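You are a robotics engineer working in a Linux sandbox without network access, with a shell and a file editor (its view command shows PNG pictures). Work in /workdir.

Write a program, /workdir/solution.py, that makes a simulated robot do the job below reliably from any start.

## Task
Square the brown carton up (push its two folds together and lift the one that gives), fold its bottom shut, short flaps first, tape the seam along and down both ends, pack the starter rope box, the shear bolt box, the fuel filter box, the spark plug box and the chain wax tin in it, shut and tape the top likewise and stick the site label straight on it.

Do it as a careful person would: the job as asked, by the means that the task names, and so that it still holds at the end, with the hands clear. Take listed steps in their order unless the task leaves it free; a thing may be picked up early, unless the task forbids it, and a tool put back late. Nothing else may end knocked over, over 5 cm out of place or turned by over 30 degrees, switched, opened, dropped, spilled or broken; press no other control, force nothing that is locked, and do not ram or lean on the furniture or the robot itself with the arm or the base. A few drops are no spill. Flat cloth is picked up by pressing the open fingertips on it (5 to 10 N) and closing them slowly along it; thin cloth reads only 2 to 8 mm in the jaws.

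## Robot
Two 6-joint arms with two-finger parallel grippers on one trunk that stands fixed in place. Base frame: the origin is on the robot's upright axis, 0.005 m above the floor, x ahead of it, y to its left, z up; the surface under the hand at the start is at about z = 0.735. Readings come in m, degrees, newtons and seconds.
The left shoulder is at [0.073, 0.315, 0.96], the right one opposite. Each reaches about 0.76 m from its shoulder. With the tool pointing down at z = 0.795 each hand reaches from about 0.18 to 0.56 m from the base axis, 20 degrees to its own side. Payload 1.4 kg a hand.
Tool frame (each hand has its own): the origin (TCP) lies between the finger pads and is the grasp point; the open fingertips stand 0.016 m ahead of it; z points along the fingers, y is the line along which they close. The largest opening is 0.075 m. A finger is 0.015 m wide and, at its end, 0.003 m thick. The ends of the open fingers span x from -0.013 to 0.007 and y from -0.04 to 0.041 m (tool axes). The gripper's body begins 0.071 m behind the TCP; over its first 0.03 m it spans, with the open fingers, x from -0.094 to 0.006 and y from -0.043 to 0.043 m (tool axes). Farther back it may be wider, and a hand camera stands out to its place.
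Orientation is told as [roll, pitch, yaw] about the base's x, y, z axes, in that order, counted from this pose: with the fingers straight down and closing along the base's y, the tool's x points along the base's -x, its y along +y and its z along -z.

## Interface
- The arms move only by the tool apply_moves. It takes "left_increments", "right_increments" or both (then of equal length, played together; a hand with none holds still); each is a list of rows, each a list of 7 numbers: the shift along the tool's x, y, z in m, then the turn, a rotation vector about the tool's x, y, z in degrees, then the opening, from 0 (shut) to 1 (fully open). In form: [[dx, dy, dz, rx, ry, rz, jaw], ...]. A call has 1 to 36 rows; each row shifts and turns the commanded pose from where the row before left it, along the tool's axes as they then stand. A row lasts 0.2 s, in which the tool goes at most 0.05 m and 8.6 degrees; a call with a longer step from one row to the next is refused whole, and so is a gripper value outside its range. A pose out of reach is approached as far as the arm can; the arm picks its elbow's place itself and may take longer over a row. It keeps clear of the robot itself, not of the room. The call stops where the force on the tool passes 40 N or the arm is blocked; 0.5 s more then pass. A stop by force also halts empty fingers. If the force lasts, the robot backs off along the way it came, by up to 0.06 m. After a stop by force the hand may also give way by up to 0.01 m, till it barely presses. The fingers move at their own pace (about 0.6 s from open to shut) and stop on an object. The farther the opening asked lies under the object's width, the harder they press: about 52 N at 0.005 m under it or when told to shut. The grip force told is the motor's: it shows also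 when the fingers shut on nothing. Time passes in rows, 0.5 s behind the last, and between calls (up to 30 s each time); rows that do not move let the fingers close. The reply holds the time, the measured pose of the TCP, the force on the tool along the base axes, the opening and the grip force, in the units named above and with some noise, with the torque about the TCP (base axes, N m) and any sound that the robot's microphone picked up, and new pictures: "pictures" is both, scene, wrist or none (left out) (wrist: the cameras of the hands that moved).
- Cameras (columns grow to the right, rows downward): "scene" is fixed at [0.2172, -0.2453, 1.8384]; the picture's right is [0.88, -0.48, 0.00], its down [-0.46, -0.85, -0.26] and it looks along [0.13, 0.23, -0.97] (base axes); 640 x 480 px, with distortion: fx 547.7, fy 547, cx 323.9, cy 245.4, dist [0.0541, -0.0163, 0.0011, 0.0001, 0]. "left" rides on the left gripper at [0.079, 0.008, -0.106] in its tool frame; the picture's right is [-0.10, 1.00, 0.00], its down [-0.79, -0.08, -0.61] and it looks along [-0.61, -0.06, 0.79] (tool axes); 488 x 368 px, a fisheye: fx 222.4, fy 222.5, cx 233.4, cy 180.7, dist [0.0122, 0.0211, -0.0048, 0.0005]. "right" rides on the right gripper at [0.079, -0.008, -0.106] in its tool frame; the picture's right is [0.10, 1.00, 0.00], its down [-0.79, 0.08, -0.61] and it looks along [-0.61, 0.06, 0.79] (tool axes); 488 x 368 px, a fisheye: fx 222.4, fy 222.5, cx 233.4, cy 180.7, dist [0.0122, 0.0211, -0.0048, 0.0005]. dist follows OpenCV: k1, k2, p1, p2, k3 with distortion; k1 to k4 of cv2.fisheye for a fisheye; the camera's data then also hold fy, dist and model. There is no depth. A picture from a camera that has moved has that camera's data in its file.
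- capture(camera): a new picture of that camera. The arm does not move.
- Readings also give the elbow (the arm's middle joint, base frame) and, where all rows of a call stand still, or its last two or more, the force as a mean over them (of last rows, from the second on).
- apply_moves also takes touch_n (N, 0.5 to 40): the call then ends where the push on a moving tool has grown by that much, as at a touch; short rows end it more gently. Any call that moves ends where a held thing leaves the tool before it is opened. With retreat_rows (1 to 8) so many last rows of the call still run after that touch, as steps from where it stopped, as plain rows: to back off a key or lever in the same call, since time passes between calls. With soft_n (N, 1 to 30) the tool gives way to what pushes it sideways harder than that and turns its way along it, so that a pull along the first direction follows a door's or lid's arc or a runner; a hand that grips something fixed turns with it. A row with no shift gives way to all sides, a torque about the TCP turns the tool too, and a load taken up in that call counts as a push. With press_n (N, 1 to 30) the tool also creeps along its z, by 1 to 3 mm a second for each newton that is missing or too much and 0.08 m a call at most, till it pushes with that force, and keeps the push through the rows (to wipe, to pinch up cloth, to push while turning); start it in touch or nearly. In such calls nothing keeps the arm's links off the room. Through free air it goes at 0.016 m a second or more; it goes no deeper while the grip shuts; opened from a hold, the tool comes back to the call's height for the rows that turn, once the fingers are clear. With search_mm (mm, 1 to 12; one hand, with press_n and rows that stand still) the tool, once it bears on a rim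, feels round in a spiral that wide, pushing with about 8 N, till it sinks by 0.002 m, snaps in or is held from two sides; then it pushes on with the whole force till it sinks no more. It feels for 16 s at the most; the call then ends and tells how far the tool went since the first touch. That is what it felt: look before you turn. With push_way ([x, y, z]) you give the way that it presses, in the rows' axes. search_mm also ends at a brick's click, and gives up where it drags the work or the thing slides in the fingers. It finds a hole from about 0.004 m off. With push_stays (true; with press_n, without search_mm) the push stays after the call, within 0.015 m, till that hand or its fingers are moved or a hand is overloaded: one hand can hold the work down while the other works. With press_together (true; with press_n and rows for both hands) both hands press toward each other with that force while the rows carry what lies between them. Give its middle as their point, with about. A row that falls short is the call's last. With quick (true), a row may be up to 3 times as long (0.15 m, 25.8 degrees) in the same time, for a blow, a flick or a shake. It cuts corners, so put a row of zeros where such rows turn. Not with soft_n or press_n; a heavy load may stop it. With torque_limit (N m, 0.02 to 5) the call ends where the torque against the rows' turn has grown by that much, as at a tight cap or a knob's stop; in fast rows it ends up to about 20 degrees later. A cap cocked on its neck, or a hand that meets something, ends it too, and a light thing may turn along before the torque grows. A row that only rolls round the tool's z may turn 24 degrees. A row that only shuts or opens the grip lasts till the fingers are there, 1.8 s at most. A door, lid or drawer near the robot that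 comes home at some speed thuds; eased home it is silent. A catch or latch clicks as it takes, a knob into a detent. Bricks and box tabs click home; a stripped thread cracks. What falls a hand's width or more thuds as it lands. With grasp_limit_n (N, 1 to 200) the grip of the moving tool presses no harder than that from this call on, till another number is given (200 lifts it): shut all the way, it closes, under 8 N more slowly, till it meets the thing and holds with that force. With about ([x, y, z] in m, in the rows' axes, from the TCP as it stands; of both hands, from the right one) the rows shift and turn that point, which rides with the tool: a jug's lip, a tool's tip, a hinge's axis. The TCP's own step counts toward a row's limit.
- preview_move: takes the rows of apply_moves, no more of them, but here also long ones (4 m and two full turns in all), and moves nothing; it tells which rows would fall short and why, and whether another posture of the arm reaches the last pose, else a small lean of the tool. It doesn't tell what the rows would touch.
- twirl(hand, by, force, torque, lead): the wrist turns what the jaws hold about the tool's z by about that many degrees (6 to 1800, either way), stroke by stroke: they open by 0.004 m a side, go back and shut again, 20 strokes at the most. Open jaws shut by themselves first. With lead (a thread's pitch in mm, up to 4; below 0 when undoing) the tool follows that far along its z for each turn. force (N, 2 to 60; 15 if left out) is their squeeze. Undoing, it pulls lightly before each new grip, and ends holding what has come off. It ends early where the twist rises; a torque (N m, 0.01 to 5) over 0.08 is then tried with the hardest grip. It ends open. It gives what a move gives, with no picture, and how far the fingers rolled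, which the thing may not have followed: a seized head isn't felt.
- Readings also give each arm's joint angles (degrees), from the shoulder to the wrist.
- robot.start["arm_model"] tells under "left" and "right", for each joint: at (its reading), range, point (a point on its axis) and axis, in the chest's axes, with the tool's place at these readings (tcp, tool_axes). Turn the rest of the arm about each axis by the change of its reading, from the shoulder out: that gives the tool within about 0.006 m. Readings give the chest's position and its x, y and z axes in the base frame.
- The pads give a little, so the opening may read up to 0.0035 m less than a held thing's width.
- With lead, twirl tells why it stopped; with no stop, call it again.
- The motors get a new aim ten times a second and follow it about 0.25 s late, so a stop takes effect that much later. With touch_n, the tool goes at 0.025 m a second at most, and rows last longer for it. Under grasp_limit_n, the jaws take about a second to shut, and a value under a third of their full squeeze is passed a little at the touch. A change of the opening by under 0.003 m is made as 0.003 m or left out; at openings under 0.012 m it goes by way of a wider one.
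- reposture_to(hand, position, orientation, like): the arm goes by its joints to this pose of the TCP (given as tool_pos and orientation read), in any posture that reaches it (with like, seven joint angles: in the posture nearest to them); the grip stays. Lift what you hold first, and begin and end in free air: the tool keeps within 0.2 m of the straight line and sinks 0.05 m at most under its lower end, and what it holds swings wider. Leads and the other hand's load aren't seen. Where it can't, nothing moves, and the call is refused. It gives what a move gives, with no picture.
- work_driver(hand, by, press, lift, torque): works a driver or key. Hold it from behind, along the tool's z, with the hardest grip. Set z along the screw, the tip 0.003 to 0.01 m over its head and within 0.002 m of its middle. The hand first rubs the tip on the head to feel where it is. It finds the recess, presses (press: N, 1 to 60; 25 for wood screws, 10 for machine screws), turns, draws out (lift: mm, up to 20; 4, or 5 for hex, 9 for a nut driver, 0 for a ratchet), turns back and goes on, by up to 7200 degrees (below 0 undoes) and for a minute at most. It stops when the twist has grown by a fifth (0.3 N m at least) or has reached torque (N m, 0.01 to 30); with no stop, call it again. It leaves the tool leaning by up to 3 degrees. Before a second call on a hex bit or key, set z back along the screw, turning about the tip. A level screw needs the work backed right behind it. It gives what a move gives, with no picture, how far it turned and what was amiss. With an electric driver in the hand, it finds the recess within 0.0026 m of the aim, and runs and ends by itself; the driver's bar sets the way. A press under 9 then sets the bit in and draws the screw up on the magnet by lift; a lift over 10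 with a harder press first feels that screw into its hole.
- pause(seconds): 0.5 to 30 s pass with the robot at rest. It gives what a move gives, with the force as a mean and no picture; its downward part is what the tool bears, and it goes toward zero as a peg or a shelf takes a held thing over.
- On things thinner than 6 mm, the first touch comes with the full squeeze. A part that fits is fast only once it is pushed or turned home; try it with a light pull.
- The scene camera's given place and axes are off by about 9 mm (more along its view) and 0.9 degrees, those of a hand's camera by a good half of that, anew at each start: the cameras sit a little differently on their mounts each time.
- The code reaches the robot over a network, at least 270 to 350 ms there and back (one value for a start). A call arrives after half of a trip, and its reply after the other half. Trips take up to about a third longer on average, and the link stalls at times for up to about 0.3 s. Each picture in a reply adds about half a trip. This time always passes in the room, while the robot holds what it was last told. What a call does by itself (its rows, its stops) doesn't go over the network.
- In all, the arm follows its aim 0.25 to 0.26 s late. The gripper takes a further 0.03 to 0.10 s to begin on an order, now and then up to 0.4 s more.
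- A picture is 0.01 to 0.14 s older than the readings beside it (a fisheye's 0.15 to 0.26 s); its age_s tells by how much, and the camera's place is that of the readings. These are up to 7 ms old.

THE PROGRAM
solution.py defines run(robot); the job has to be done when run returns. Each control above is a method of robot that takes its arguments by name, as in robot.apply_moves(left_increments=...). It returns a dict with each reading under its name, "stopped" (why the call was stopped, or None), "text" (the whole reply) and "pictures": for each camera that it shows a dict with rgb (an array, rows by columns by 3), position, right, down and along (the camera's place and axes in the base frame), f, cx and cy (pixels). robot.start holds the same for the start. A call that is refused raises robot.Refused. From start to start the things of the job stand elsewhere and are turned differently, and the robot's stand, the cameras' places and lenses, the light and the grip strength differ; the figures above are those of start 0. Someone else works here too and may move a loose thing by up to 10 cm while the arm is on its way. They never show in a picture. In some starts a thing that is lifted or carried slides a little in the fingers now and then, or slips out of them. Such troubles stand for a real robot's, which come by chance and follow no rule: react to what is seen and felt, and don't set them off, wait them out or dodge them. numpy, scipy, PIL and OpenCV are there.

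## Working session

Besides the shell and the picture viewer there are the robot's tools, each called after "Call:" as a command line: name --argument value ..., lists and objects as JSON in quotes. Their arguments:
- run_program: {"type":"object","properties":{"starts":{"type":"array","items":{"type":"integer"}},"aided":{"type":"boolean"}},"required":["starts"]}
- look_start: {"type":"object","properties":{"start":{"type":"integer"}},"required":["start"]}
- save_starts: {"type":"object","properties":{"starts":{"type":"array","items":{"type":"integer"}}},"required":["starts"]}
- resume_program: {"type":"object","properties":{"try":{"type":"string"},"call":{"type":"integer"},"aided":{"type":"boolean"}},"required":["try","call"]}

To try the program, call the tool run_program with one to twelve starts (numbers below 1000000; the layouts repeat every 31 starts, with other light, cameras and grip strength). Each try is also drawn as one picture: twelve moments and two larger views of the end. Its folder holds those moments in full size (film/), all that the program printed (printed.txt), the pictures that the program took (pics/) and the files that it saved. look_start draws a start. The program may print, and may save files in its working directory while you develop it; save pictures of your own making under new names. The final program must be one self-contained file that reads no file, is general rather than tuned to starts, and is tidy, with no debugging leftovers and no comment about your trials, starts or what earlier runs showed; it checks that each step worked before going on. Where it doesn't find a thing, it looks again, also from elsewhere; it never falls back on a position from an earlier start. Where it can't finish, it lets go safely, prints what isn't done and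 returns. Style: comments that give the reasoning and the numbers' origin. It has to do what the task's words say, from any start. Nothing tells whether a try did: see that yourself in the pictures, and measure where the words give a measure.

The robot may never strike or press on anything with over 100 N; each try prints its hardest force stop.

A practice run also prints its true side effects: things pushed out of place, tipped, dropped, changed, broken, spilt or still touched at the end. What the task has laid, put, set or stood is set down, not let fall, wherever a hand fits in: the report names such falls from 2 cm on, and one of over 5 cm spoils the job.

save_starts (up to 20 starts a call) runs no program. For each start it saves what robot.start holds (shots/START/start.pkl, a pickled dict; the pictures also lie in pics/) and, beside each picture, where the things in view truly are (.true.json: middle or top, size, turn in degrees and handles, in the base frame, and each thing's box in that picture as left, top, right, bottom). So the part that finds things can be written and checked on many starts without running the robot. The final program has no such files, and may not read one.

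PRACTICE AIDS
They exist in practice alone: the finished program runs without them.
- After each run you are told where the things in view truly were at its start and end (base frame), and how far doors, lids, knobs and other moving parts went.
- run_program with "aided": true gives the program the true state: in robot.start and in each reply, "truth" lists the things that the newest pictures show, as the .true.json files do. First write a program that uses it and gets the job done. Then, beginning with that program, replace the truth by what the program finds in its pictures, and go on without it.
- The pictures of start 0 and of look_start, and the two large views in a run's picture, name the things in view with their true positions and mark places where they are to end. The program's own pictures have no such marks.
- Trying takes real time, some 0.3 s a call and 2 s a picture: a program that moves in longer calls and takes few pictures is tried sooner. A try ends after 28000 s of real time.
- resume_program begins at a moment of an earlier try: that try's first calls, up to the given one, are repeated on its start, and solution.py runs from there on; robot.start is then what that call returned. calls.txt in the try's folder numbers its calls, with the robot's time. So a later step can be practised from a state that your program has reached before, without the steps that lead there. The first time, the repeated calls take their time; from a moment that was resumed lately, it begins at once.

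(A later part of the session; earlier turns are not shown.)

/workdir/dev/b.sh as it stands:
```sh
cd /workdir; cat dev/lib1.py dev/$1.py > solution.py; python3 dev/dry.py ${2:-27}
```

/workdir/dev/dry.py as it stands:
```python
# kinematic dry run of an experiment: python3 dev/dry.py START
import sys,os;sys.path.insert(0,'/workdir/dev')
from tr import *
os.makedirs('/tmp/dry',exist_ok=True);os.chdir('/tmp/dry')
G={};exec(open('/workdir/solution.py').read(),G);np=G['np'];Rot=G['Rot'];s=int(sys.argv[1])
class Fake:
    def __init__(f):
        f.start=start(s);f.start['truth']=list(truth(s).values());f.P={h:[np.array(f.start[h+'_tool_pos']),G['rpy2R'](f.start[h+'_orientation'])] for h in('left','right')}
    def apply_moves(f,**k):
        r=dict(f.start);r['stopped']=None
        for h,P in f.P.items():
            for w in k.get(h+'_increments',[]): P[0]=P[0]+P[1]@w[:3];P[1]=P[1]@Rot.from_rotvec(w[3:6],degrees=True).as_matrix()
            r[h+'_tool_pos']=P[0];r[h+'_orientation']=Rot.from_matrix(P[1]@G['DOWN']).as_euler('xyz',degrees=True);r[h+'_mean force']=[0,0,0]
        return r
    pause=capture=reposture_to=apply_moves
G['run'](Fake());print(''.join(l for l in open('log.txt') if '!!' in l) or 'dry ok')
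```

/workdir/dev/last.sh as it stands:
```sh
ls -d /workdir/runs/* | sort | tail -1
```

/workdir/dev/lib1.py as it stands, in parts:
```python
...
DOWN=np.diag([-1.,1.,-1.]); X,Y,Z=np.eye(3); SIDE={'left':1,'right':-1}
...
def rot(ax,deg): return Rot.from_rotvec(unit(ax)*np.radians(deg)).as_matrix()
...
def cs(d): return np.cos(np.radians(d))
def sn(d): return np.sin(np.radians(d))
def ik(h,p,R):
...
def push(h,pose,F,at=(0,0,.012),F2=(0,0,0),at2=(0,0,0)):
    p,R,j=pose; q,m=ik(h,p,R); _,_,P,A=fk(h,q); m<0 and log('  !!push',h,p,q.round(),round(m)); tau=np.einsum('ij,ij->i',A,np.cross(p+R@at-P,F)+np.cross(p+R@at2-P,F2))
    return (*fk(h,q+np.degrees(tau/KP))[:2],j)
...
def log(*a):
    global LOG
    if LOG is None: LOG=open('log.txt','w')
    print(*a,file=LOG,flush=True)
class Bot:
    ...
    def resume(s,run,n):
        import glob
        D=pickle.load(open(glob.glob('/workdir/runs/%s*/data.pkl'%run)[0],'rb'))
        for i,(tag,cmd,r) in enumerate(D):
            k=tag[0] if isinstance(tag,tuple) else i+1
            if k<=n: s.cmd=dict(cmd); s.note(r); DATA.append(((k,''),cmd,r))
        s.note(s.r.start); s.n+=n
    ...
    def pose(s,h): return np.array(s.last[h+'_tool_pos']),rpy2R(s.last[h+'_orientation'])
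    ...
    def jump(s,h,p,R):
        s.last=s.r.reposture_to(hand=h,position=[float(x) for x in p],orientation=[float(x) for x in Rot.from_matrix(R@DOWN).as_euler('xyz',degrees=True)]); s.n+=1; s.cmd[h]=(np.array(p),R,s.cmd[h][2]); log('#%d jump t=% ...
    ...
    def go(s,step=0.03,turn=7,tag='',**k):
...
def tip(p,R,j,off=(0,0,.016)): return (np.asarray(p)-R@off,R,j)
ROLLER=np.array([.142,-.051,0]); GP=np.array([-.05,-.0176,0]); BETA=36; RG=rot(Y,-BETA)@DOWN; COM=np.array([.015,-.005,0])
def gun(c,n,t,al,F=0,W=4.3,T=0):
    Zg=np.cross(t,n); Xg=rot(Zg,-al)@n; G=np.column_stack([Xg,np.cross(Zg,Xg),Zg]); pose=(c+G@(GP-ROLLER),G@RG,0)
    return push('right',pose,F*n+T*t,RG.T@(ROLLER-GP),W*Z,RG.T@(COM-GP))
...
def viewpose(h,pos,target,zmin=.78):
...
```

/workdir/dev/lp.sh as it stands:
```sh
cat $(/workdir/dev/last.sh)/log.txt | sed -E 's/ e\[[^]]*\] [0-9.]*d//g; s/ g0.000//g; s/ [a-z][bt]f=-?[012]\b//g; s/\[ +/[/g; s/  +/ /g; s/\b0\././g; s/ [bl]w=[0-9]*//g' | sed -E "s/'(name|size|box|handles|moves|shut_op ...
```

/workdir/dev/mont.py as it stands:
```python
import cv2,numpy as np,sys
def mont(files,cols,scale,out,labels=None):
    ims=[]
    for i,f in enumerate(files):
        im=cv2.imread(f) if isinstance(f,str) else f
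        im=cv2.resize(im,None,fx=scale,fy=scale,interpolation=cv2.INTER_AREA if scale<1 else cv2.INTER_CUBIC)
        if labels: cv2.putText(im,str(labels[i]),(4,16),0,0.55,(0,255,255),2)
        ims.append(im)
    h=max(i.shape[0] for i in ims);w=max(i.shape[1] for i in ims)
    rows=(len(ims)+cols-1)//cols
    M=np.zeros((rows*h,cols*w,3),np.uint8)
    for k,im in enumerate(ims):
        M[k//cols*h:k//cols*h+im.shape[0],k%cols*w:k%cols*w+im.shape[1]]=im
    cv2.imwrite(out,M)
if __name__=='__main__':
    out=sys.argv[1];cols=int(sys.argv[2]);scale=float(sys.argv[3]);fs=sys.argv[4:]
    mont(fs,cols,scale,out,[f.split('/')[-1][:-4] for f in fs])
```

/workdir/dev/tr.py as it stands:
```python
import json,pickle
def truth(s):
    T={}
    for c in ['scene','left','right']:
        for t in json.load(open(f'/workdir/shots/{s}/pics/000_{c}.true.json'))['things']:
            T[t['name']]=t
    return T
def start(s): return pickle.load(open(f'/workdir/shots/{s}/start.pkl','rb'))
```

View /workdir/v/a.png

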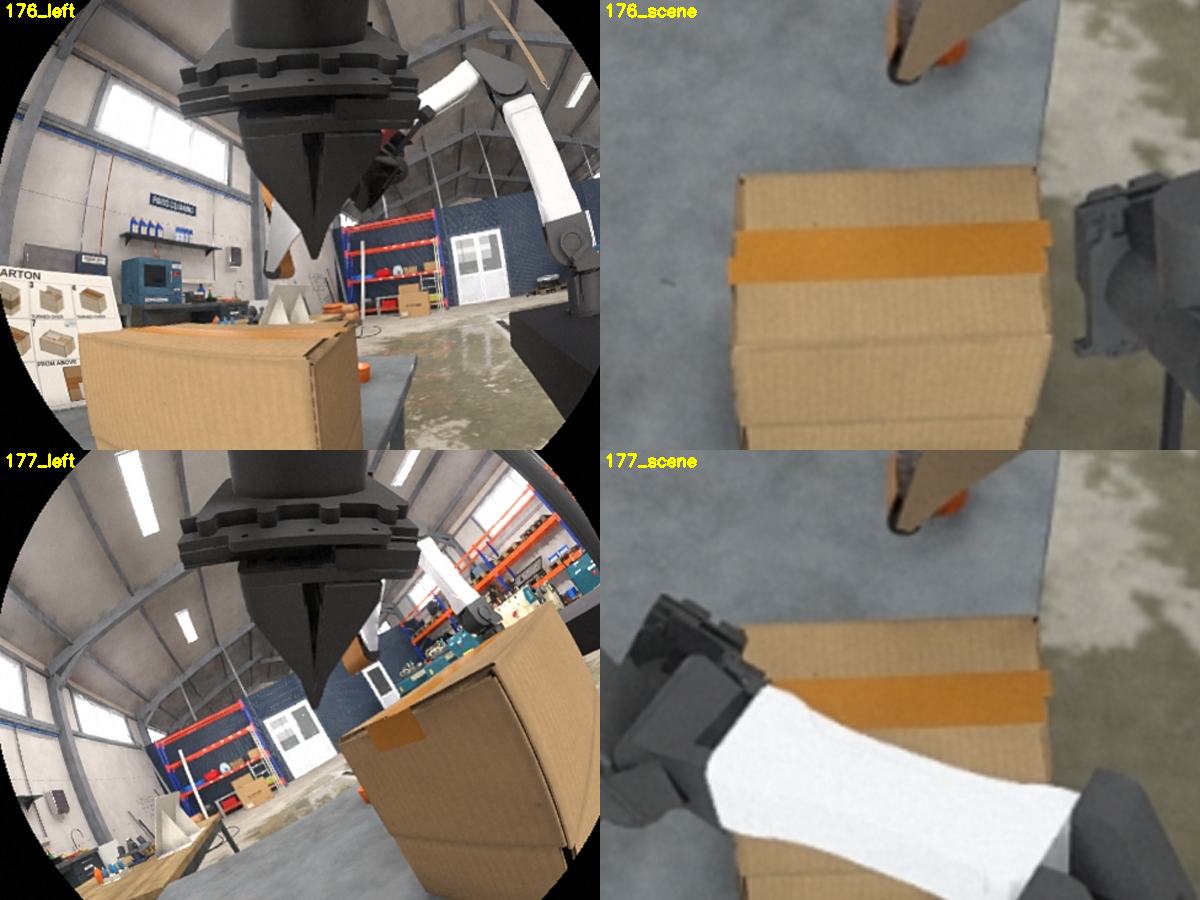

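```bash
cd /workdir
cat > dev/e22.py <<'E'
def run(robot):
    b=Bot(robot); b.resume('037',122); z0=.734
    t=-rot(Z,15)@X; w=rot(Z,15)@Y; c=np.array([.462,-.054,z0+.1775])
    s=c+.006*w; N=(None,None,None); tg=-rot(Z,19)@X
    def H(h,d,z,pitch=45,fh=0,fv=0,along=0,j=0,x=0):
        s=SIDE[h]; i=-s*w
        return push(h,tip(c+along*t-d*i+z*Z,rot(Z,-s*70)@rot(Y,-pitch)@DOWN,j,(x,0,.016)),fh*i-fv*Z,(0,0,.016))
    def G(tag,*P): b.go(right=list(P),left=N,step=.006,turn=3,tag=tag,pictures='scene'); g=b.T['red tape gun']; log('   ',g['centre'],g['yaw'],g.get('tilt'),g.get('foot_top_z'),[n for n in b.seen if 'tape' in n and 'gun' not in n])
    b.go(left=[H('left',.08,.07,55),H('left',.05,.02,55),H('left',.05,.004,55,0,14)],step=.015)
    b.go(right=[gun(s-.15*t+.06*Z,-Z,tg,-45,0),gun(s-.16*t-.05*Z,-Z,tg,-45,0)])
    for al in (-135,-125,-117):
        G('press%d'%al,*[gun(s-.126*t-.05*Z,tg,Z,al,5)]*3)
    G('up',gun(s-.126*t-.01*Z,tg,Z,-125,5))
    G('top',gun(s-.126*t+.02*Z,-Z,tg,-45,0),gun(s-.1*t+.016*Z,-Z,tg,-45,5),gun(s+.08*t+.016*Z,-Z,tg,-60,5))
    G('corner',*[gun(s+.114*t+.012*(cs(a)*Z+sn(a)*t),-cs(a)*Z-sn(a)*tg,cs(a)*tg-sn(a)*Z,-60+a,5) for a in (0,30,60,90)])
    G('down',gun(s+.126*t-.06*Z,-tg,-Z,30,5))
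    G('cut',gun(s+.126*t-.06*Z,-tg,-Z,58,5))
    G('away',gun(s+.17*t-.05*Z,-tg,-Z,58,0))
    R=rot(Z,-65)@rot(Y,-42)@DOWN
    b.go(left=[H('left',.06,.03,55),(np.array([.47,.1,1.02]),R,0)],step=.015)
    b.go(right=[gun(c+.16*t+.05*Z,-Z,t,-45),gun(c+.08*Z-.12*w,-Z,t,-55)])
    b.go(left=viewpose('left',[.24,.08,.95],[.35,-.085,.88],.97),step=.03,pictures='both')
    b.go(left=[(np.array([.47,.15,1.04]),R,0),viewpose('left',[.65,.1,.93],[.575,-.03,.88],.95)],step=.03,pictures='both')
E
bash dev/b.sh e22
```

```text
dry ok
```

Call:
resume_program --try "037_start27" --call 122 --aided true

```text
start 27: the program ran to its end; ended at 421 s after 16 calls; force stops 0; side effects: sp plug on the floor; sp carton right is still touched; sp carton back bottom is still touched; sp gun is still touched; picture: runs/038_start27/film.png
truly, at the start (base frame, m): brown carton middle [0.522, 0.052, 0.736], turned -84.0 degrees; starter rope box middle [0.53, 0.295, 0.746], turned -68.0 degrees; brown carton inside top [0.478, 0.047, 0.813], turned -84.0 degrees; shear bolt box middle [0.501, 0.492, 0.749], turned 57.0 degrees; fuel filter box middle [0.413, 0.349, 0.753], turned -27.0 degrees; spark plug box middle [0.375, 0.026, 0.747], turned 103.0 degrees; chain wax tin middle [0.483, -0.448, 0.752], turned -67.0 degrees; site label middle [0.669, 0.297, 0.809], turned -93.0 degrees; red tape gun middle [0.55, -0.296, 0.763], turned 11.0 degrees; brown carton right bottom flap middle [0.457, -0.141, 0.739], turned to -0.0 degrees (shut 90.0, open 0.0); brown carton back bottom flap middle [0.449, -0.106, 0.745], turned to 0.0 degrees (shut 90.0, open 0.0); brown carton right wall middle [0.542, -0.132, 0.739], turned to 2.0 degrees (shut 90.0, open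 0.0); brown carton back wall middle [0.538, -0.097, 0.745], turned to 178.0 degrees (shut 90.0, open 0.0)
truly, at the end (base frame, m): brown carton middle [0.279, 0.022, 0.836], turned -178.0 degrees; starter rope box middle [0.517, 0.29, 0.746], turned -69.0 degrees; brown carton inside top [0.255, -0.056, 0.872], turned -178.0 degrees; shear bolt box middle [0.501, 0.492, 0.749], turned 57.0 degrees; fuel filter box middle [0.413, 0.349, 0.753], turned -27.0 degrees; spark plug box middle [0.297, 0.184, 0.007], turned 50.0 degrees; chain wax tin middle [0.483, -0.448, 0.752], turned -67.0 degrees; site label middle [0.669, 0.297, 0.809], turned -93.0 degrees; red tape gun middle [0.401, -0.192, 1.106], turned 10.0 degrees; brown carton left top flap middle [0.42, -0.049, 0.833], turned to -0.0 degrees (shut 90.0, open 0.0); brown carton left wall middle [0.369, -0.052, 0.901], turned to 87.4 degrees (shut 90.0, open 0.0); brown carton left bottom flap middle [0.312, -0.052, 0.913], turned to 95.1 degrees (shut 90.0, open 0.0); brown carton back bottom flap middle [0.248, -0.095, 0.872], turned to 90.2 degrees (shut 90.0, open 0.0); brown carton back wall middle [0.28, -0.132, 0.832], turned to 92.6 degrees (shut 90.0, open 0.0); brown carton front bottom flap middle [0.25, -0.018, 0.876], turned to 90.4 degrees (shut 90.0, open 0.0); brown carton front top flap middle [0.332, 0.024, 0.765], turned to 0.3 degrees (shut 90.0, open 0.0)
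truly, parts that move: brown carton right bottom flap turns from 90 (shut) to 0 (open) degrees: -0 at the start, -0 to 91.2 on the way, 91.2 at the end; brown carton back bottom flap turns from 90 (shut) to 0 (open) degrees: 0 at the start, 0 to 90.2 on the way, 90.2 at the end; brown carton right wall turns from 90 (shut) to 0 (open) degrees: 2 at the start, 2 to 87.4 on the way, 87.4 at the end; brown carton back wall turns from 90 (shut) to 0 (open) degrees: 178 at the start, 92.6 to 178 on the way, 92.6 at the end; brown carton front bottom flap turns from 90 (shut) to 0 (open) degrees: 90.4 at the start, 90.4 to 90.4 on the way, 90.4 at the end; brown carton left bottom flap turns from 90 (shut) to 0 (open) degrees: 95.4 at the start, 95.1 to 95.4 on the way, 95.1 at the end; brown carton left wall turns from 90 (shut) to 0 (open) degrees: 87.4 at the start, 87.4 to 87.4 on the way, 87.4 at the end; brown carton front top flap turns from 90 (shut) to 0 (open) degrees: -0.6 at the start, -0.6 to 1.2 on the way, 0.3 at the end
```

```bash
cd /workdir; bash dev/lp.sh | sed 's/bbf.*in=/in=/'; python3 dev/sm.py -c left,scene -l 4 -n 2 -p .45,-.07,.9 -w .45 -s 600
```

```text
#123 t=365 |l p[.444 .009 .93 ] F[-1 1 15] 
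#124 t=368 |r p[.504 -.046 1.032] F[1 -1 -2] g0.022 
#125 press-135 t=371 |l p[.445 .008 .93 ] F[-1 1 15] |r p[.481 -.051 1.033] F[8 1 0] g0.022 in=[.453, -.055, .905] -167.0
 [.528, -.04, 1.01] 13.0 87 [.859, 1.161] []
#126 press-125 t=373 |l p[.446 .008 .93 ] F[-1 1 15] |r p[.5 -.046 1.048] F[1 1 -3] g0.022 in=[.444, -.055, .905] -167.0
 [.542, -.036, 1.016] 12.0 88 [.853, 1.179] []
#127 press-117 t=376 |l p[.446 .008 .93 ] F[-1 0 15] |r p[.523 -.039 1.055] F[-2 0 -6] g0.022 in=[.444, -.055, .905] -167.0
 [.56, -.031, 1.016] 11.0 88 [.85, 1.183] []
#128 up t=378 |l p[.446 .009 .93 ] F[-2 0 15] |r p[.501 -.044 1.073] F[11 0 -1] g0.022 in=[.444, -.056, .905] -167.0
 [.54, -.035, 1.037] 11.0 87 [.872, 1.202] []
#130 top t=391 |l p[.447 .008 .93 ] F[-1 1 15] |r p[.243 -.116 1.053] F[2 0 1] g0.022 {'heard': 'rip, rip, rip'} in=[.393, -.059, .905] 179.0
 [.291, -.103, 1.041] 13.0 88 [.908, 1.174] []
#131 corner t=395 |l p[.447 .008 .93 ] F[-1 0 16] |r p[.208 -.131 1.042] F[2 0 -3] g0.022 in=[.393, -.059, .905] 179.0
 [.257, -.118, 1.034] 12.0 85 [.912, 1.155] []
#132 down t=398 |l p[.447 .008 .93 ] F[-1 0 14] |r p[.216 -.128 1.003] F[1 -1 2] g0.022 in=[.393, -.059, .905] 179.0
 [.265, -.115, 1.006] 14.0 84 [.909, 1.104] []
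#133 cut t=402 |l p[.447 .008 .93 ] F[0 0 16] |r p[.286 -.101 1.067] F[-2 0 -1] g0.022 {'heard': 'rip'} in=[.393, -.059, .905] 179.0
 [.332, -.087, 1.051] 16.0 87 [.907, 1.195] []
#134 away t=406 |l p[.447 .008 .93 ] F[0 0 14] |r p[.232 -.11 1.079] F[3 1 5] g0.022 {'heard': 'rip, rip'} in=[.393, -.059, .905] 179.0
 [.275, -.093, 1.058] 20.0 90 [.908, 1.208] []
#135 t=410 |l p[.467 .098 1.024] F[-2 -1 0] 
#136 t=413 |r p[.355 -.203 1.125] F[-2 3 -6] g0.022 {'heard': 'snap'} 
#137 t=415 |l p[.3 -.034 .987] F[2 -2 0] in=[.255, -.056, .872] -178.0
#138 t=420 |l p[.605 -.018 .952] F[-11 3 -2] in=[.255, -.056, .872] -178.0
```

View /workdir/v/a.png

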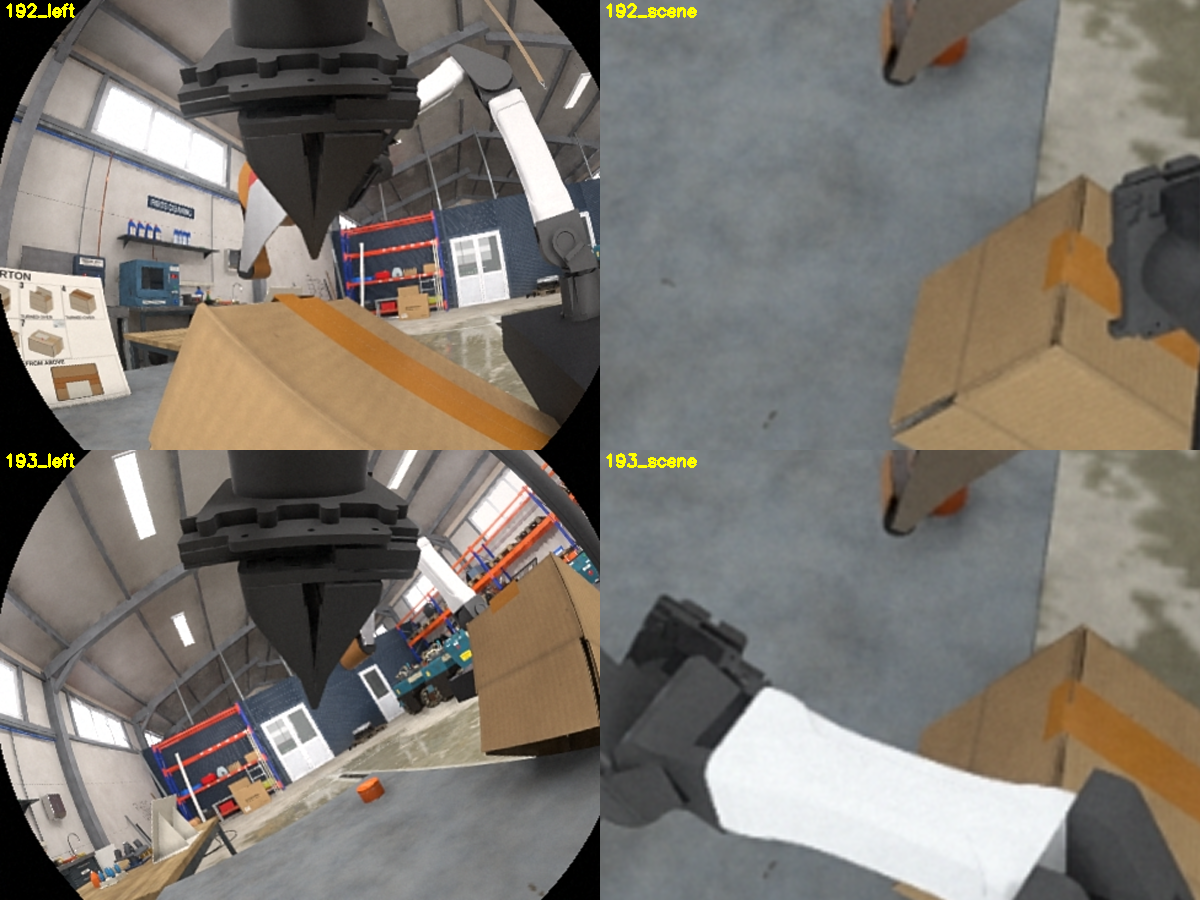

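```bash
cd /workdir
cat > /tmp/scan2.py <<'E'
exec(open('/workdir/dev/lib1.py').read())
def gp(c,t,a,beta,gx,lean=0):
    n=-Z; Zg=np.cross(t,n); Xg=rot(Zg,a)@n; G=rot(t,lean)@np.column_stack([Xg,np.cross(Zg,Xg),Zg]); return c+G@(np.array([gx,-.0176,-.008])-ROLLER),G@rot(Y,-beta)@DOWN
for z in (.865,.79):
  for beta,gx in ((36,-.04),(25,-.04),(10,-.045),(0,-.055),(-15,-.07)):
    print('z',z,'beta',beta)
    for x in (.45,.5,.55,.6,.65):
        row=''
        for y in (.15,.1,.05,0,-.05,-.1,-.15,-.2):
            best=max((ik('right',*gp(np.array([x,y,z]),-rot(Z,psi)@X,15,beta,gx))[1],psi) for psi in range(-40,100,5))
            row+=' %4d@%-3d'%best
        print(x,row)
E
python3 /tmp/scan2.py
```

```text
z 0.865 beta 36
0.45     5@20    19@25    20@25    25@20    27@15    26@10    28@0     30@-5 
0.5    -3@15     7@15    14@15    23@15    24@10    26@5     28@0     27@-5 
0.55   -12@0     -2@5      3@5      9@5     17@5     20@5     22@0     22@-5 
0.6   -20@-10  -11@-5    -7@-5     1@0      5@0     11@-5    17@-5    20@-10
0.65   -33@-25  -24@-20  -16@-15  -12@-10   -5@-10   -1@-15    4@-15    4@-20
z 0.865 beta 25
0.45     9@25    18@25    22@25    22@20    22@10    23@5     22@0     23@-10
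0.5    -2@15     5@20    12@15    23@15    23@10    22@5     22@0     23@-10
0.55   -12@10     0@10     6@10    16@10    16@5     22@5     22@0     22@-5 
0.6   -21@-5   -12@0     -6@0      0@0      8@0     11@0     19@-5    20@-10
0.65   -28@-15  -20@-10  -16@-10  -11@-5    -6@-10    0@-10    2@-10    8@-15
z 0.865 beta 10
0.45     2@30     9@25     9@20     9@15     8@10     8@5      9@-5     8@-10
0.5   -12@20     0@20     8@20     8@15     8@10     7@5      9@-5     8@-10
0.55   -17@15    -9@15     4@15     4@10     7@10     7@5      9@-5     8@-10
0.6   -27@5    -19@10   -11@10    -7@5      8@5      8@0      9@-5     9@-10
0.65   -35@-5   -30@0    -22@0    -16@0     -8@0     -7@-5    -6@-5     4@-10
z 0.865 beta 0
0.45   -47@30   -47@10   -47@20   -47@10   -47@10   -47@5    -47@-15  -47@-15
0.5   -47@30   -47@20   -47@20   -47@10   -47@10   -47@5    -47@-5   -47@-15
0.55   -47@10   -47@20   -46@20   -47@10   -46@10   -47@0    -47@-5   -47@-15
0.6   -47@15   -47@10   -47@15   -47@10   -47@5    -47@0    -47@-15  -47@-10
0.65   -47@0    -47@5    -47@10   -47@10   -47@5    -47@0    -47@-5   -47@-10
z 0.865 beta -15
0.45   -12@25   -20@20   -28@15   -29@5    -31@0    -35@-10  -36@-15  -36@-25
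0.5   -19@20    -6@20   -23@15   -23@5    -27@0    -33@-10  -30@-15  -34@-20
0.55   -30@15   -19@15   -17@15   -18@5    -20@0    -26@-5   -29@-15  -27@-20
0.6   -43@5    -36@5    -27@5    -14@5    -15@0    -15@-5   -20@-10  -23@-15
0.65   -51@-40  -49@0    -36@0    -30@0    -27@-5   -13@-5   -14@-10  -14@-15
z 0.79 beta 36
0.45    12@25    26@30    28@25    30@25    32@20    33@10    32@5     33@-5 
0.5     4@20    15@20    23@20    29@20    33@15    33@10    32@5     32@0  
0.55    -4@10     3@10    10@10    17@10    26@10    27@5     28@0     30@-5 
0.6   -15@-5    -6@0      0@5      8@5     11@5     19@0     23@0     29@-5 
0.65   -27@-15  -16@-10  -11@-10   -3@-5     2@-5     4@-10   11@-10   11@-15
z 0.79 beta 25
0.45    10@30    22@30    22@25    22@20    22@10    23@5     22@0     23@-10
0.5     5@20    13@20    23@20    23@15    23@10    22@5     22@0     23@-10
0.55    -6@10     2@15    11@15    16@10    22@10    22@5     22@0     22@-5 
0.6   -16@0     -5@5      0@5      8@5     14@5     18@0     20@0     22@-5 
0.65   -23@-10  -16@-5   -11@-5    -5@-5     0@-5     9@-5     8@-10   10@-10
z 0.79 beta 10
0.45     9@30     9@25     9@20     9@15     8@10     8@5      9@-5     8@-10
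0.5     1@25     3@25     8@20     8@15     8@10     8@10     9@-5     8@-10
0.55   -17@15    -9@15     4@15     7@15     7@10     7@5      9@-5     8@-10
0.6   -24@10   -15@10    -6@10     0@10     8@5      8@0      9@-5     9@-10
0.65   -33@-5   -26@0    -22@0    -16@0     -6@0     -7@0      8@-5     9@-10
z 0.79 beta 0
0.45   -47@30   -47@10   -47@20   -47@10   -47@10   -47@5    -43@0    -41@-5 
0.5   -47@30   -47@20   -47@20   -47@10   -47@10   -47@5    -47@-5   -47@-15
0.55   -47@10   -47@20   -46@20   -47@10   -46@10   -47@0    -47@-5   -47@-15
0.6   -47@15   -47@10   -47@15   -47@10   -47@5    -47@0    -47@-15  -47@-10
0.65   -47@0    -47@10   -47@15   -47@10   -47@5    -47@0    -47@-5   -47@-10
z 0.79 beta -15
0.45   -12@25   -26@20   -30@10   -34@5    -38@-5   -41@-10  -41@-20  -45@-30
0.5   -19@20   -10@20   -23@10   -28@5    -35@-5   -33@-10  -39@-15  -37@-25
0.55   -38@10   -28@15   -17@10   -19@5    -27@0    -31@-10  -29@-15  -34@-20
0.6   -43@5    -36@5    -27@5    -16@5    -15@0    -19@0    -26@-10  -28@-20
0.65   -51@-40  -49@-5   -43@0    -37@-5   -27@-5   -23@-5   -14@-10  -14@-15
```

```bash
cd /workdir; cat > /tmp/scan3.py <<'E'
exec(open('/tmp/scan2.py').read().split('for z in')[0])
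def path(c,psi,beta=33,gx=-.042):
    t=-rot(Z,psi)@X; f=lambda s,z,A:max(ik('right',*gp(c+s*t+z*Z,t,a,beta,gx))[1] for a in A)
    return [f(-.145,-.05,[14]),f(-.13,.0,[14]),f(-.13,.075,[20,30,40]),f(0,.016,[40,50]),f(.126,.016,[45,55]),f(.126,-.05,[50,60]),f(.126,-.05,[30])]
print(ik('right',*gp(np.array([.57,-.05,.865]),-rot(Z,5)@X,15,33,-.042)))
for z in (.9115,.84):
    print('z',z)
    for x in (.35,.4,.45,.5,.55):
        row=''
        for y in (.15,.1,.05,0,-.05,-.1,-.15,-.2):
            M=[(min(path(np.array([x,y,z]),psi)),psi) for psi in range(-40,60,5)]; ok=[p for m,p in M if m>3]
            row+=' %4d[%3d,%3d]'%(max(M)[0],min(ok or [0]),max(ok or [0]))
        print(x,row)
E
python3 /tmp/scan3.py; python3 - <<'E'
import sys;sys.path.insert(0,'/workdir/dev')
from tr import *; import numpy as np
for s in range(31):
    T=truth(s); i=T['brown carton inside'] if 'brown carton inside' in T else None
    c=T['brown carton']; a=np.radians(c['yaw']);u=np.array([np.cos(a),np.sin(a)]);print(s,(np.array(c['centre'][:2])+.075*u).round(2),c['yaw'],end=' | ')
E
```

```text
(array([10.6  , 51.44 , 41.649, 64.02 , 34.824, 99.5  ]), np.float64(15.20422487188866))
z 0.9115
0.35   -18[  0,  0]  -12[  0,  0]   -2[  0,  0]    6[ 20, 20]    5[ 15, 20]   10[ 10, 10]  -19[  0,  0]  -17[  0,  0]
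0.4   -20[  0,  0]  -18[  0,  0]   -8[  0,  0]    0[  0,  0]    5[ 10, 10]    7[  5,  5]   10[  0,  0]    0[  0,  0]
0.45   -25[  0,  0]  -23[  0,  0]  -15[  0,  0]  -10[  0,  0]   -3[  0,  0]   -1[  0,  0]    6[ -5, -5]    8[-15,-10]
0.5   -29[  0,  0]  -27[  0,  0]  -21[  0,  0]  -18[  0,  0]  -13[  0,  0]   -8[  0,  0]   -5[  0,  0]   -3[  0,  0]
0.55   -37[  0,  0]  -32[  0,  0]  -26[  0,  0]  -23[  0,  0]  -20[  0,  0]  -15[  0,  0]  -15[  0,  0]  -12[  0,  0]
z 0.84
0.35   -10[  0,  0]   -5[  0,  0]   -5[  0,  0]   -1[  0,  0]    9[ 25, 25]    4[ 15, 15]   -3[  0,  0]   -4[  0,  0]
0.4   -16[  0,  0]  -11[  0,  0]    0[  0,  0]   -5[  0,  0]   -2[  0,  0]    8[ 15, 15]    5[  5, 10]    1[  0,  0]
0.45   -21[  0,  0]  -15[  0,  0]   -9[  0,  0]   -3[  0,  0]   -4[  0,  0]   -4[  0,  0]   -1[  0,  0]    2[  0,  0]
0.5   -26[  0,  0]  -21[  0,  0]  -16[  0,  0]  -12[  0,  0]   -6[  0,  0]   -1[  0,  0]   -4[  0,  0]   -3[  0,  0]
0.55   -30[  0,  0]  -28[  0,  0]  -22[  0,  0]  -19[  0,  0]  -15[  0,  0]  -10[  0,  0]  -10[  0,  0]   -3[  0,  0]Traceback (most recent call last):
  File "<stdin>", line 5, in <module>
KeyError: 'brown carton'
```

```bash
cd /workdir; cat > /tmp/scan3.py <<'E'
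exec(open('/tmp/scan2.py').read().split('for z in')[0])
PH=[(-.145,-.05,[15]),(-.145,-.05,[22]),(-.13,.0,[25,35,45]),(-.12,.075,[30,40,50,60,70,80]),(0,.016,[40,50,60,70,80]),(.126,.016,[45,55,65,75,85]),(.126,-.05,[45,55,65,75,85]),(.126,-.05,[33])]
for beta in (33,20):
 for z in (.9115,.84):
    print('z',z,'beta',beta)
    for x,y in ((.35,.05),(.35,-.1),(.45,.1),(.45,0),(.45,-.1),(.45,-.2),(.52,.05),(.52,-.1)):
        c=np.array([x,y,z]); t0=-rot(Z,10)@X; row=''
        for s,dz,A in PH:
            ok=[psi for psi in range(-60,100,4) if max(ik('right',*gp(c+s*t0+dz*Z,-rot(Z,psi)@X,a,beta,-.042))[1] for a in A)>3]
            row+=' [%3d,%3d]'%(min(ok or [99]),max(ok or [-99]))
        print('%.2f %5.2f'%(x,y),row)
E
python3 /tmp/scan3.py; python3 - <<'E'
import sys;sys.path.insert(0,'/workdir/dev')
from tr import *; import numpy as np
for s in range(31):
    T=truth(s); c=T.get('brown carton inside');g=T.get('red tape gun')
    if c: a=np.radians(c['yaw']);u=np.array([np.cos(a),np.sin(a)]);print(s,(np.array(c['top'][:2])+.075*u+.045*np.array([-u[1],u[0]])).round(2),c['yaw'],g and (g['centre'][:2],g['yaw']))
E
```

```text
z 0.9115 beta 33
0.35  0.05  [ 12, 20] [ 12, 28] [  8, 44] [-56, 48] [-40, 52] [-28, 60] [-28, 64] [ 28, 64]
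0.35 -0.10  [ -4, 16] [ -4, 24] [ -8, 32] [-60, 28] [-40, 28] [  4, 12] [-56, 48] [  0, 28]
0.45  0.10  [ 99,-99] [ 99,-99] [  4, 32] [-56, 48] [-52, 52] [-48, 60] [-48, 60] [ 20, 56]
0.45  0.00  [ 99,-99] [  4,  8] [ -4, 32] [-60, 40] [-56, 44] [-48, 44] [-48, 52] [ 12, 48]
0.45 -0.10  [ -4,  0] [ -8,  8] [-12, 24] [-60, 28] [-60, 28] [-48, 24] [-48, 32] [ -4, 32]
0.45 -0.20  [-16, -4] [-16,  4] [-20, 16] [-60, 16] [-60, 12] [-24, -4] [-24, 16] [-28,  8]
0.52  0.05  [ 99,-99] [ 99,-99] [  0, 20] [-60, 40] [-60, 44] [-60, 48] [-60, 52] [ 12, 44]
0.52 -0.10  [ 99,-99] [ -8, -8] [-12, 20] [-60, 28] [-60, 28] [-60, 24] [-60, 32] [ -8, 28]
z 0.84 beta 33
0.35  0.05  [ 12, 24] [ 12, 32] [  8, 48] [-56, 48] [-40, 56] [-28, 68] [-28, 76] [ 28, 72]
0.35 -0.10  [ -4, 24] [ -4, 28] [ -8, 36] [-60, 32] [-40, 36] [-60, 48] [-60, 60] [  4, 52]
0.45  0.10  [ 99,-99] [ 99,-99] [  4, 36] [-60, 48] [-52, 56] [-48, 64] [-48, 68] [ 20, 64]
0.45  0.00  [  4,  4] [  4, 16] [ -4, 36] [-60, 40] [-56, 44] [-48, 52] [-48, 56] [ 12, 56]
0.45 -0.10  [ -4,  8] [ -8, 16] [-12, 28] [-60, 32] [-60, 32] [-48, 32] [  8, 44] [ -4, 44]
0.45 -0.20  [-16,  4] [-16,  8] [-20, 20] [-60, 20] [-60, 20] [-24, 16] [-16, 28] [-24, 24]
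0.52  0.05  [ 99,-99] [ 99,-99] [  0, 24] [-60, 40] [-60, 48] [-60, 52] [-60, 56] [ 12, 52]
0.52 -0.10  [ -8, -8] [ -8,  0] [-12, 24] [-60, 28] [-60, 32] [-60, 32] [ -8, 40] [ -8, 36]
z 0.9115 beta 20
0.35  0.05  [ 16, 20] [ 16, 28] [ 12, 36] [-60, 36] [-60, 44] [-52, 52] [-52, 56] [ 28, 52]
0.35 -0.10  [  0, 12] [  0, 16] [ -4, 20] [-60, 20] [-60, 20] [-36,  8] [  4, 44] [  0, 20]
0.45  0.10  [ 99,-99] [ 99,-99] [ 12, 28] [-60, 36] [-60, 44] [-60, 48] [-60, 52] [ 24, 48]
0.45  0.00  [ 99,-99] [  8, 12] [  0, 24] [-60, 28] [-60, 32] [-60, 36] [-60, 40] [ 12, 36]
0.45 -0.10  [  0,  4] [ -4,  8] [ -8, 16] [-60, 20] [-60, 20] [-60, 16] [ -4, 24] [ -4, 20]
0.45 -0.20  [-12, -4] [-12,  0] [-20,  8] [-60,  8] [-60,  4] [-28,-12] [-24, 12] [-28, -4]
0.52  0.05  [ 99,-99] [ 99,-99] [  4, 16] [-60, 28] [-60, 36] [-60, 40] [-60, 40] [ 16, 36]
0.52 -0.10  [ 99,-99] [ -4, -4] [ -8, 12] [-60, 20] [-60, 20] [-60, 16] [-60, 20] [ -8, 20]
z 0.84 beta 20
0.35  0.05  [ 16, 24] [ 16, 28] [ 12, 40] [-60, 40] [-60, 48] [-52, 56] [-52, 60] [ 28, 60]
0.35 -0.10  [  0, 16] [  0, 20] [ -4, 24] [-60, 24] [-60, 24] [  4, 44] [-60, 60] [  8, 40]
0.45  0.10  [ 99,-99] [ 99,-99] [ 12, 28] [-60, 40] [-60, 44] [-60, 52] [-60, 56] [ 24, 52]
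0.45  0.00  [  8,  8] [  8, 12] [  0, 28] [-60, 32] [-60, 36] [-60, 40] [ 12, 44] [ 12, 44]
0.45 -0.10  [  0,  4] [ -4, 12] [ -8, 20] [-60, 20] [-60, 24] [ -4, 24] [  4, 36] [ -4, 28]
0.45 -0.20  [-12,  0] [-12,  4] [-20, 12] [-60,  8] [-60,  8] [-24, 12] [-12, 24] [-20, 12]
0.52  0.05  [ 99,-99] [ 99,-99] [  4, 20] [-60, 32] [-60, 36] [-60, 40] [-60, 44] [ 16, 40]
0.52 -0.10  [ 99,-99] [ -4,  0] [ -8, 16] [-60, 20] [-60, 20] [-60, 20] [ -8, 28] [ -8, 24]
0 [0.46 0.02] -97.0 ([0.451, -0.296], 11.0)
1 [ 0.51 -0.01] -92.0 None
2 [0.51 0.14] -80.0 ([0.581, -0.146], 16.0)
3 [ 0.46 -0.1 ] -60.0 None
4 [ 0.37 -0.09] -109.0 ([0.451, -0.324], -2.0)
5 [0.47 0.14] -62.0 ([0.545, -0.124], 11.0)
6 [ 0.34 -0.2 ] -89.0 None
7 [ 0.47 -0.09] -99.0 None
8 [ 0.45 -0.07] -114.0 ([0.392, -0.367], -5.0)
9 [ 0.45 -0.15] -67.0 ([0.486, -0.388], -13.0)
10 [ 0.41 -0.05] -101.0 None
11 [0.39 0.14] -79.0 None
12 [ 0.5  -0.03] -79.0 None
13 [ 0.49 -0.19] -84.0 ([0.584, -0.518], -19.0)
14 [0.48 0.16] -67.0 None
15 [ 0.44 -0.07] -90.0 None
16 [ 0.49 -0.07] -94.0 ([0.506, -0.357], 1.0)
17 [ 0.43 -0.02] -58.0 None
18 [ 0.5  -0.09] -85.0 ([0.574, -0.351], -6.0)
19 [ 0.47 -0.1 ] -77.0 None
20 [ 0.41 -0.09] -91.0 None
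21 [0.42 0.02] -87.0 ([0.456, -0.268], 9.0)
22 [0.42 0.05] -80.0 ([0.492, -0.236], 16.0)
23 [0.5  0.07] -73.0 None
24 [0.55 0.01] -80.0 None
25 [ 0.51 -0.06] -93.0 None
26 [ 0.52 -0.06] -70.0 None
27 [ 0.53 -0.02] -84.0 ([0.55, -0.296], 11.0)
28 [0.46 0.08] -54.0 None
29 [ 0.37 -0.16] -88.0 None
30 [0.51 0.14] -71.0 None
```

```bash
cd /workdir
cat > dev/e23.py <<'E'
def run(robot):
    b=Bot(robot); b.resume('021',52); yaw=-93; z0=.734
    u=rot(Z,yaw)@X; v=np.cross(Z,u); c=np.array([.45,.023,z0+.174]); Rz=rot(Z,yaw+90)
    def H(h,a,r,pitch=20,f=0):
        s=SIDE[h]; i=s*u; e=sn(a)*i+cs(a)*Z; n=cs(a)*i-sn(a)*Z
        return push(h,tip(c-.11*i+r*e-.004*n,Rz@rot(Z,-s*85)@rot(Y,-pitch)@DOWN,0,(.007,0,.016)),f*n,(0,0,.016))
    def both(*a,**k): return {h:H(h,*a,**k) for h in SIDE}
    b.go(**both(-20,.11,30),pictures='scene')
    for h in SIDE: b.jump(h,*b.cmd[h][:2])
    b.go(left=(np.array([.35,.33,1.02]),rot(Z,-30)@rot(Y,-30)@DOWN,0))
    def P(c,turn,z,j): R=rot(Z,turn); return tip(c+R@(-.077*v+.02*u)+z*Z,R@rot(Z,87)@rot(Y,-35)@DOWN,j)
    b.go(right=[P(c,0,.1,.5),P(c,0,.055,.5)],step=.015); b.go(right=P(c,0,.055,0))
    c2=np.array([.475,-.06,c[2]])
    b.go(right=[P(c+(c2-c)*k,-70*k,.06,0) for k in (.2,.4,.6,.8,1)],step=.01,turn=4,pictures='scene')
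    b.go(right=[P(c2,-70,.06,.5)]*4+[P(c2,-70,.11,.5)],pictures='scene')
    b.go(right=(np.array([.38,-.27,1.04]),rot(Z,70)@rot(Y,-45)@DOWN,0),pictures='scene')
    I=b.T['inside']; az=I['yaw']+180; t=-rot(Z,az)@X; w=rot(Z,az)@Y; c=np.array([*I['top'][:2],z0+.1775])
    def H(h,d,z,pitch=45,fh=0,fv=0,along=0,j=0):
        s=SIDE[h]; i=-s*w
        return push(h,tip(c+along*t-d*i+z*Z,rot(Z,-s*70)@rot(Y,-pitch)@DOWN,j,(.0,0,.016)),fh*i-fv*Z,(0,0,.016))
    def tips(): log('   tips',[((b.pose(h)[0]+.016*b.pose(h)[1][:,2]-c)@np.column_stack([t,w,Z])) for h in SIDE])
    b.go(**both(.115,.06,40))
    for d,z,fh,fv in ((.085,.058,2,0),(.075,.058,5,0),(.065,.056,7,.5),(.052,.054,9,.5),(.042,.048,8,2),(.035,.036,5,4)):
        b.go(**both(d,z,40,fh,fv),step=.008,tag='d%.3f'%d,pictures='scene'); tips()
    b.go(**both(.115,.08,40),pictures='both')
E
bash dev/b.sh e23
```

```text
  !!IK left  1 2 [0.458 0.176 1.027] [ 11.  31.  55.  87.  61. -75.] 1
  !!push right [0.589 0.049 0.984] [ 29.  65.  14.  69.  65. -34.] -55
  !!IK right  11 12 [0.546 0.025 0.961] [ 29.  65.  14.  69.  65. -34.] 0
  !!push right [0.559 0.046 0.982] [ 30.  64.  14.  69.  66. -32.] -28
  !!IK right d0.085 5 6 [0.524 0.035 0.966] [ 31.  64.  14.  72.  65. -32.] 0
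  !!push right [0.549 0.045 0.982] [ 31.  63.  14.  70.  66. -32.] -20
  !!IK right d0.075 1 4 [0.513 0.037 0.965] [ 31.  64.  14.  74.  64. -32.] 0
  !!push right [0.539 0.044 0.98 ] [ 31.  63.  14.  70.  66. -32.] -11
  !!IK right d0.065 0 3 [0.496 0.04  0.964] [ 32.  64.  14.  77.  63. -31.] 0
  !!IK right d0.052 0 4 [0.48  0.042 0.962] [ 33.  62.  17.  77.  62. -30.] 0
  !!push right [0.589 0.049 1.004] [ 29.  63.  14.  71.  65. -34.] -63
  !!IK right  3 4 [0.539 0.022 0.975] [ 29.  63.  14.  71.  65. -34.] 0
```

Call:
resume_program --try "021_start27" --call 52 --aided true

```text
start 27: the program ran to its end; ended at 163 s after 17 calls; force stops 1, the hardest at 40 N; side effects: none; picture: runs/039_start27/film.png
truly, at the start (base frame, m): brown carton middle [0.522, 0.052, 0.736], turned -84.0 degrees; starter rope box middle [0.53, 0.295, 0.746], turned -68.0 degrees; brown carton inside top [0.478, 0.047, 0.813], turned -84.0 degrees; shear bolt box middle [0.501, 0.492, 0.749], turned 57.0 degrees; fuel filter box middle [0.413, 0.349, 0.753], turned -27.0 degrees; spark plug box middle [0.375, 0.026, 0.747], turned 103.0 degrees; chain wax tin middle [0.483, -0.448, 0.752], turned -67.0 degrees; site label middle [0.669, 0.297, 0.809], turned -93.0 degrees; red tape gun middle [0.55, -0.296, 0.763], turned 11.0 degrees; brown carton right bottom flap middle [0.457, -0.141, 0.739], turned to -0.0 degrees (shut 90.0, open 0.0); brown carton back bottom flap middle [0.449, -0.106, 0.745], turned to 0.0 degrees (shut 90.0, open 0.0); brown carton right wall middle [0.542, -0.132, 0.739], turned to 2.0 degrees (shut 90.0, open 0.0); brown carton back wall middle [0.538, -0.097, 0.745], turned to 178.0 degrees (shut 90.0, open 0.0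)
truly, at the end (base frame, m): brown carton middle [0.445, 0.011, 0.861], turned -162.0 degrees; starter rope box middle [0.517, 0.29, 0.746], turned -69.0 degrees; shear bolt box middle [0.501, 0.492, 0.749], turned 57.0 degrees; fuel filter box middle [0.413, 0.349, 0.753], turned -27.0 degrees; spark plug box middle [0.355, 0.031, 0.747], turned 84.0 degrees; chain wax tin middle [0.483, -0.448, 0.752], turned -67.0 degrees; site label middle [0.669, 0.297, 0.809], turned -93.0 degrees; brown carton front bottom flap middle [0.446, 0.01, 0.95], turned to 1.3 degrees (shut 90.0, open 0.0); brown carton back bottom flap middle [0.492, -0.135, 0.95], turned to 1.3 degrees (shut 90.0, open 0.0); brown carton back wall middle [0.492, -0.136, 0.861], turned to 90.5 degrees (shut 90.0, open 0.0); brown carton left bottom flap middle [0.541, -0.039, 0.92], turned to 70.5 degrees (shut 90.0, open 0.0); brown carton right bottom flap middle [0.395, -0.087, 0.925], turned to 63.3 degrees (shut 90.0, open 0.0); brown carton left wall middle [0.575, -0.028, 0.861], turned to 89.5 degrees (shut 90.0, open 0.0); brown carton right wall middle [0.362, -0.097, 0.861], turned to 89.5 degrees (shut 90.0, open 0.0); brown carton front top flap middle [0.446, 0.01, 0.772], turned to 0.8 degrees (shut 90.0, open 0.0); brown carton back top flap middle [0.492, -0.135, 0.772], turned to 1.2 degrees (shut 90.0, open 0.0)
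truly, parts that move: brown carton right bottom flap turns from 90 (shut) to 0 (open) degrees: -0 at the start, -0.1 to 120.1 on the way, 63.3 at the end; brown carton back bottom flap turns from 90 (shut) to 0 (open) degrees: 0 at the start, -2.7 to 6.4 on the way, 1.3 at the end; brown carton right wall turns from 90 (shut) to 0 (open) degrees: 2 at the start, 2 to 135 on the way, 89.5 at the end; brown carton back wall turns from 90 (shut) to 0 (open) degrees: 178 at the start, 45 to 178 on the way, 90.5 at the end; brown carton left wall turns from 90 (shut) to 0 (open) degrees: 2 at the start, 2 to 135 on the way, 89.5 at the end; brown carton left bottom flap turns from 90 (shut) to 0 (open) degrees: 0 at the start, 0 to 132.9 on the way, 70.5 at the end; brown carton left top flap turns from 90 (shut) to 0 (open) degrees: 0 at the start, 0 to 0 on the way, -0 at the end; brown carton back top flap turns from 90 (shut) to 0 (open) degrees: 0 at the start, 0 to 1.2 on the way, 1.2 at the end
```

```bash
cd /workdir; bash dev/lp.sh | tail -18; python3 dev/sm.py -c left,right,scene -l 8 -n 4 -p .45,-.07,.9 -w .45
```

```text
#58 t=136 |r p[.373 -.004 .972] F[4 2 0] g0.003 
#59 t=141 |r p[.421 .002 .978] F[-4 -4 -4] g0.003 lbf=70 rbf=63 rw=87 in=[.475, -.066, .911] -163.0
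#60 t=144 |r p[.424 .005 1.033] F[-4 -4 -3] g0.038 lbf=70 rbf=63 rw=87 in=[.476, -.063, .905] -163.0
#61 t=146 |r p[.377 -.271 1.038] F[-3 2 -3] lbf=70 rbf=63 rw=87 in=[.476, -.063, .905] -163.0
#62 t=150 |l p[.438 .062 .985] F[-5 2 -2] |r p[.503 -.185 .986] F[-4 0 -2] 
#63 d0.085 t=152 |l p[.449 .024 .987] F[-4 2 -2] |r p[.494 -.149 .979] F[2 -1 1] lbf=70 rbf=63 rw=87 in=[.476, -.061, .905] -162.0
 tips [array([. , .08 , .064]), array([.002, -.079, .055])]
#64 d0.075 t=154 |l p[.453 .014 .989] F[-4 6 0] |r p[.494 -.143 .979] F[5 -4 2] bbf=4 fbf=6 lbf=70 rbf=63 rw=89 in=[.474, -.062, .906] -163.0
 tips [array([-.001, .07 , .066]), array([. , -.073, .055])]
#65 d0.065 t=155 |l p[.454 .013 .984] F[-2 8 2] |r p[.493 -.141 .979] F[2 -8 2] bbf=5 fbf=6 lbf=70 rbf=63 rw=89 in=[.474, -.063, .905] -163.0
 tips [array([-.002, .069, .06 ]), array([. , -.071, .055])]
#66 d0.052 t=157 |l p[.459 .014 .975] F[-8 16 0] |r p[.493 -.138 .979] F[6 -12 4] bbf=6 fbf=5 lbf=70 rbf=63 rw=90 in=[.474, -.063, .905] -163.0
 tips [array([-.007, .069, .051]), array([-.001, -.069, .055])]
#67 d0.042 t=158 |l p[.457 .013 .969] F[-5 14 4] |r p[.494 -.138 .978] F[5 -14 8] bbf=6 fbf=6 lbf=70 rbf=63 rw=90 in=[.475, -.063, .905] -163.0
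 tips [array([-.005, .069, .045]), array([-.002, -.069, .054])]
#68 d0.035 t=160 |l p[.458 .014 .967] F[-6 15 9] |r p[.494 -.139 .977] F[1 -14 12] bbf=6 fbf=6 lbf=70 rbf=63 rw=89 in=[.475, -.063, .905] -163.0
 tips [array([-.005, .069, .043]), array([-.002, -.071, .053])]
#69 t=162 |l p[.443 .056 1.002] F[4 -3 1] |r p[.507 -.183 1.005] F[-6 0 -3] lbf=70 rbf=63 rw=89 in=[.475, -.063, .905] -163.0
```

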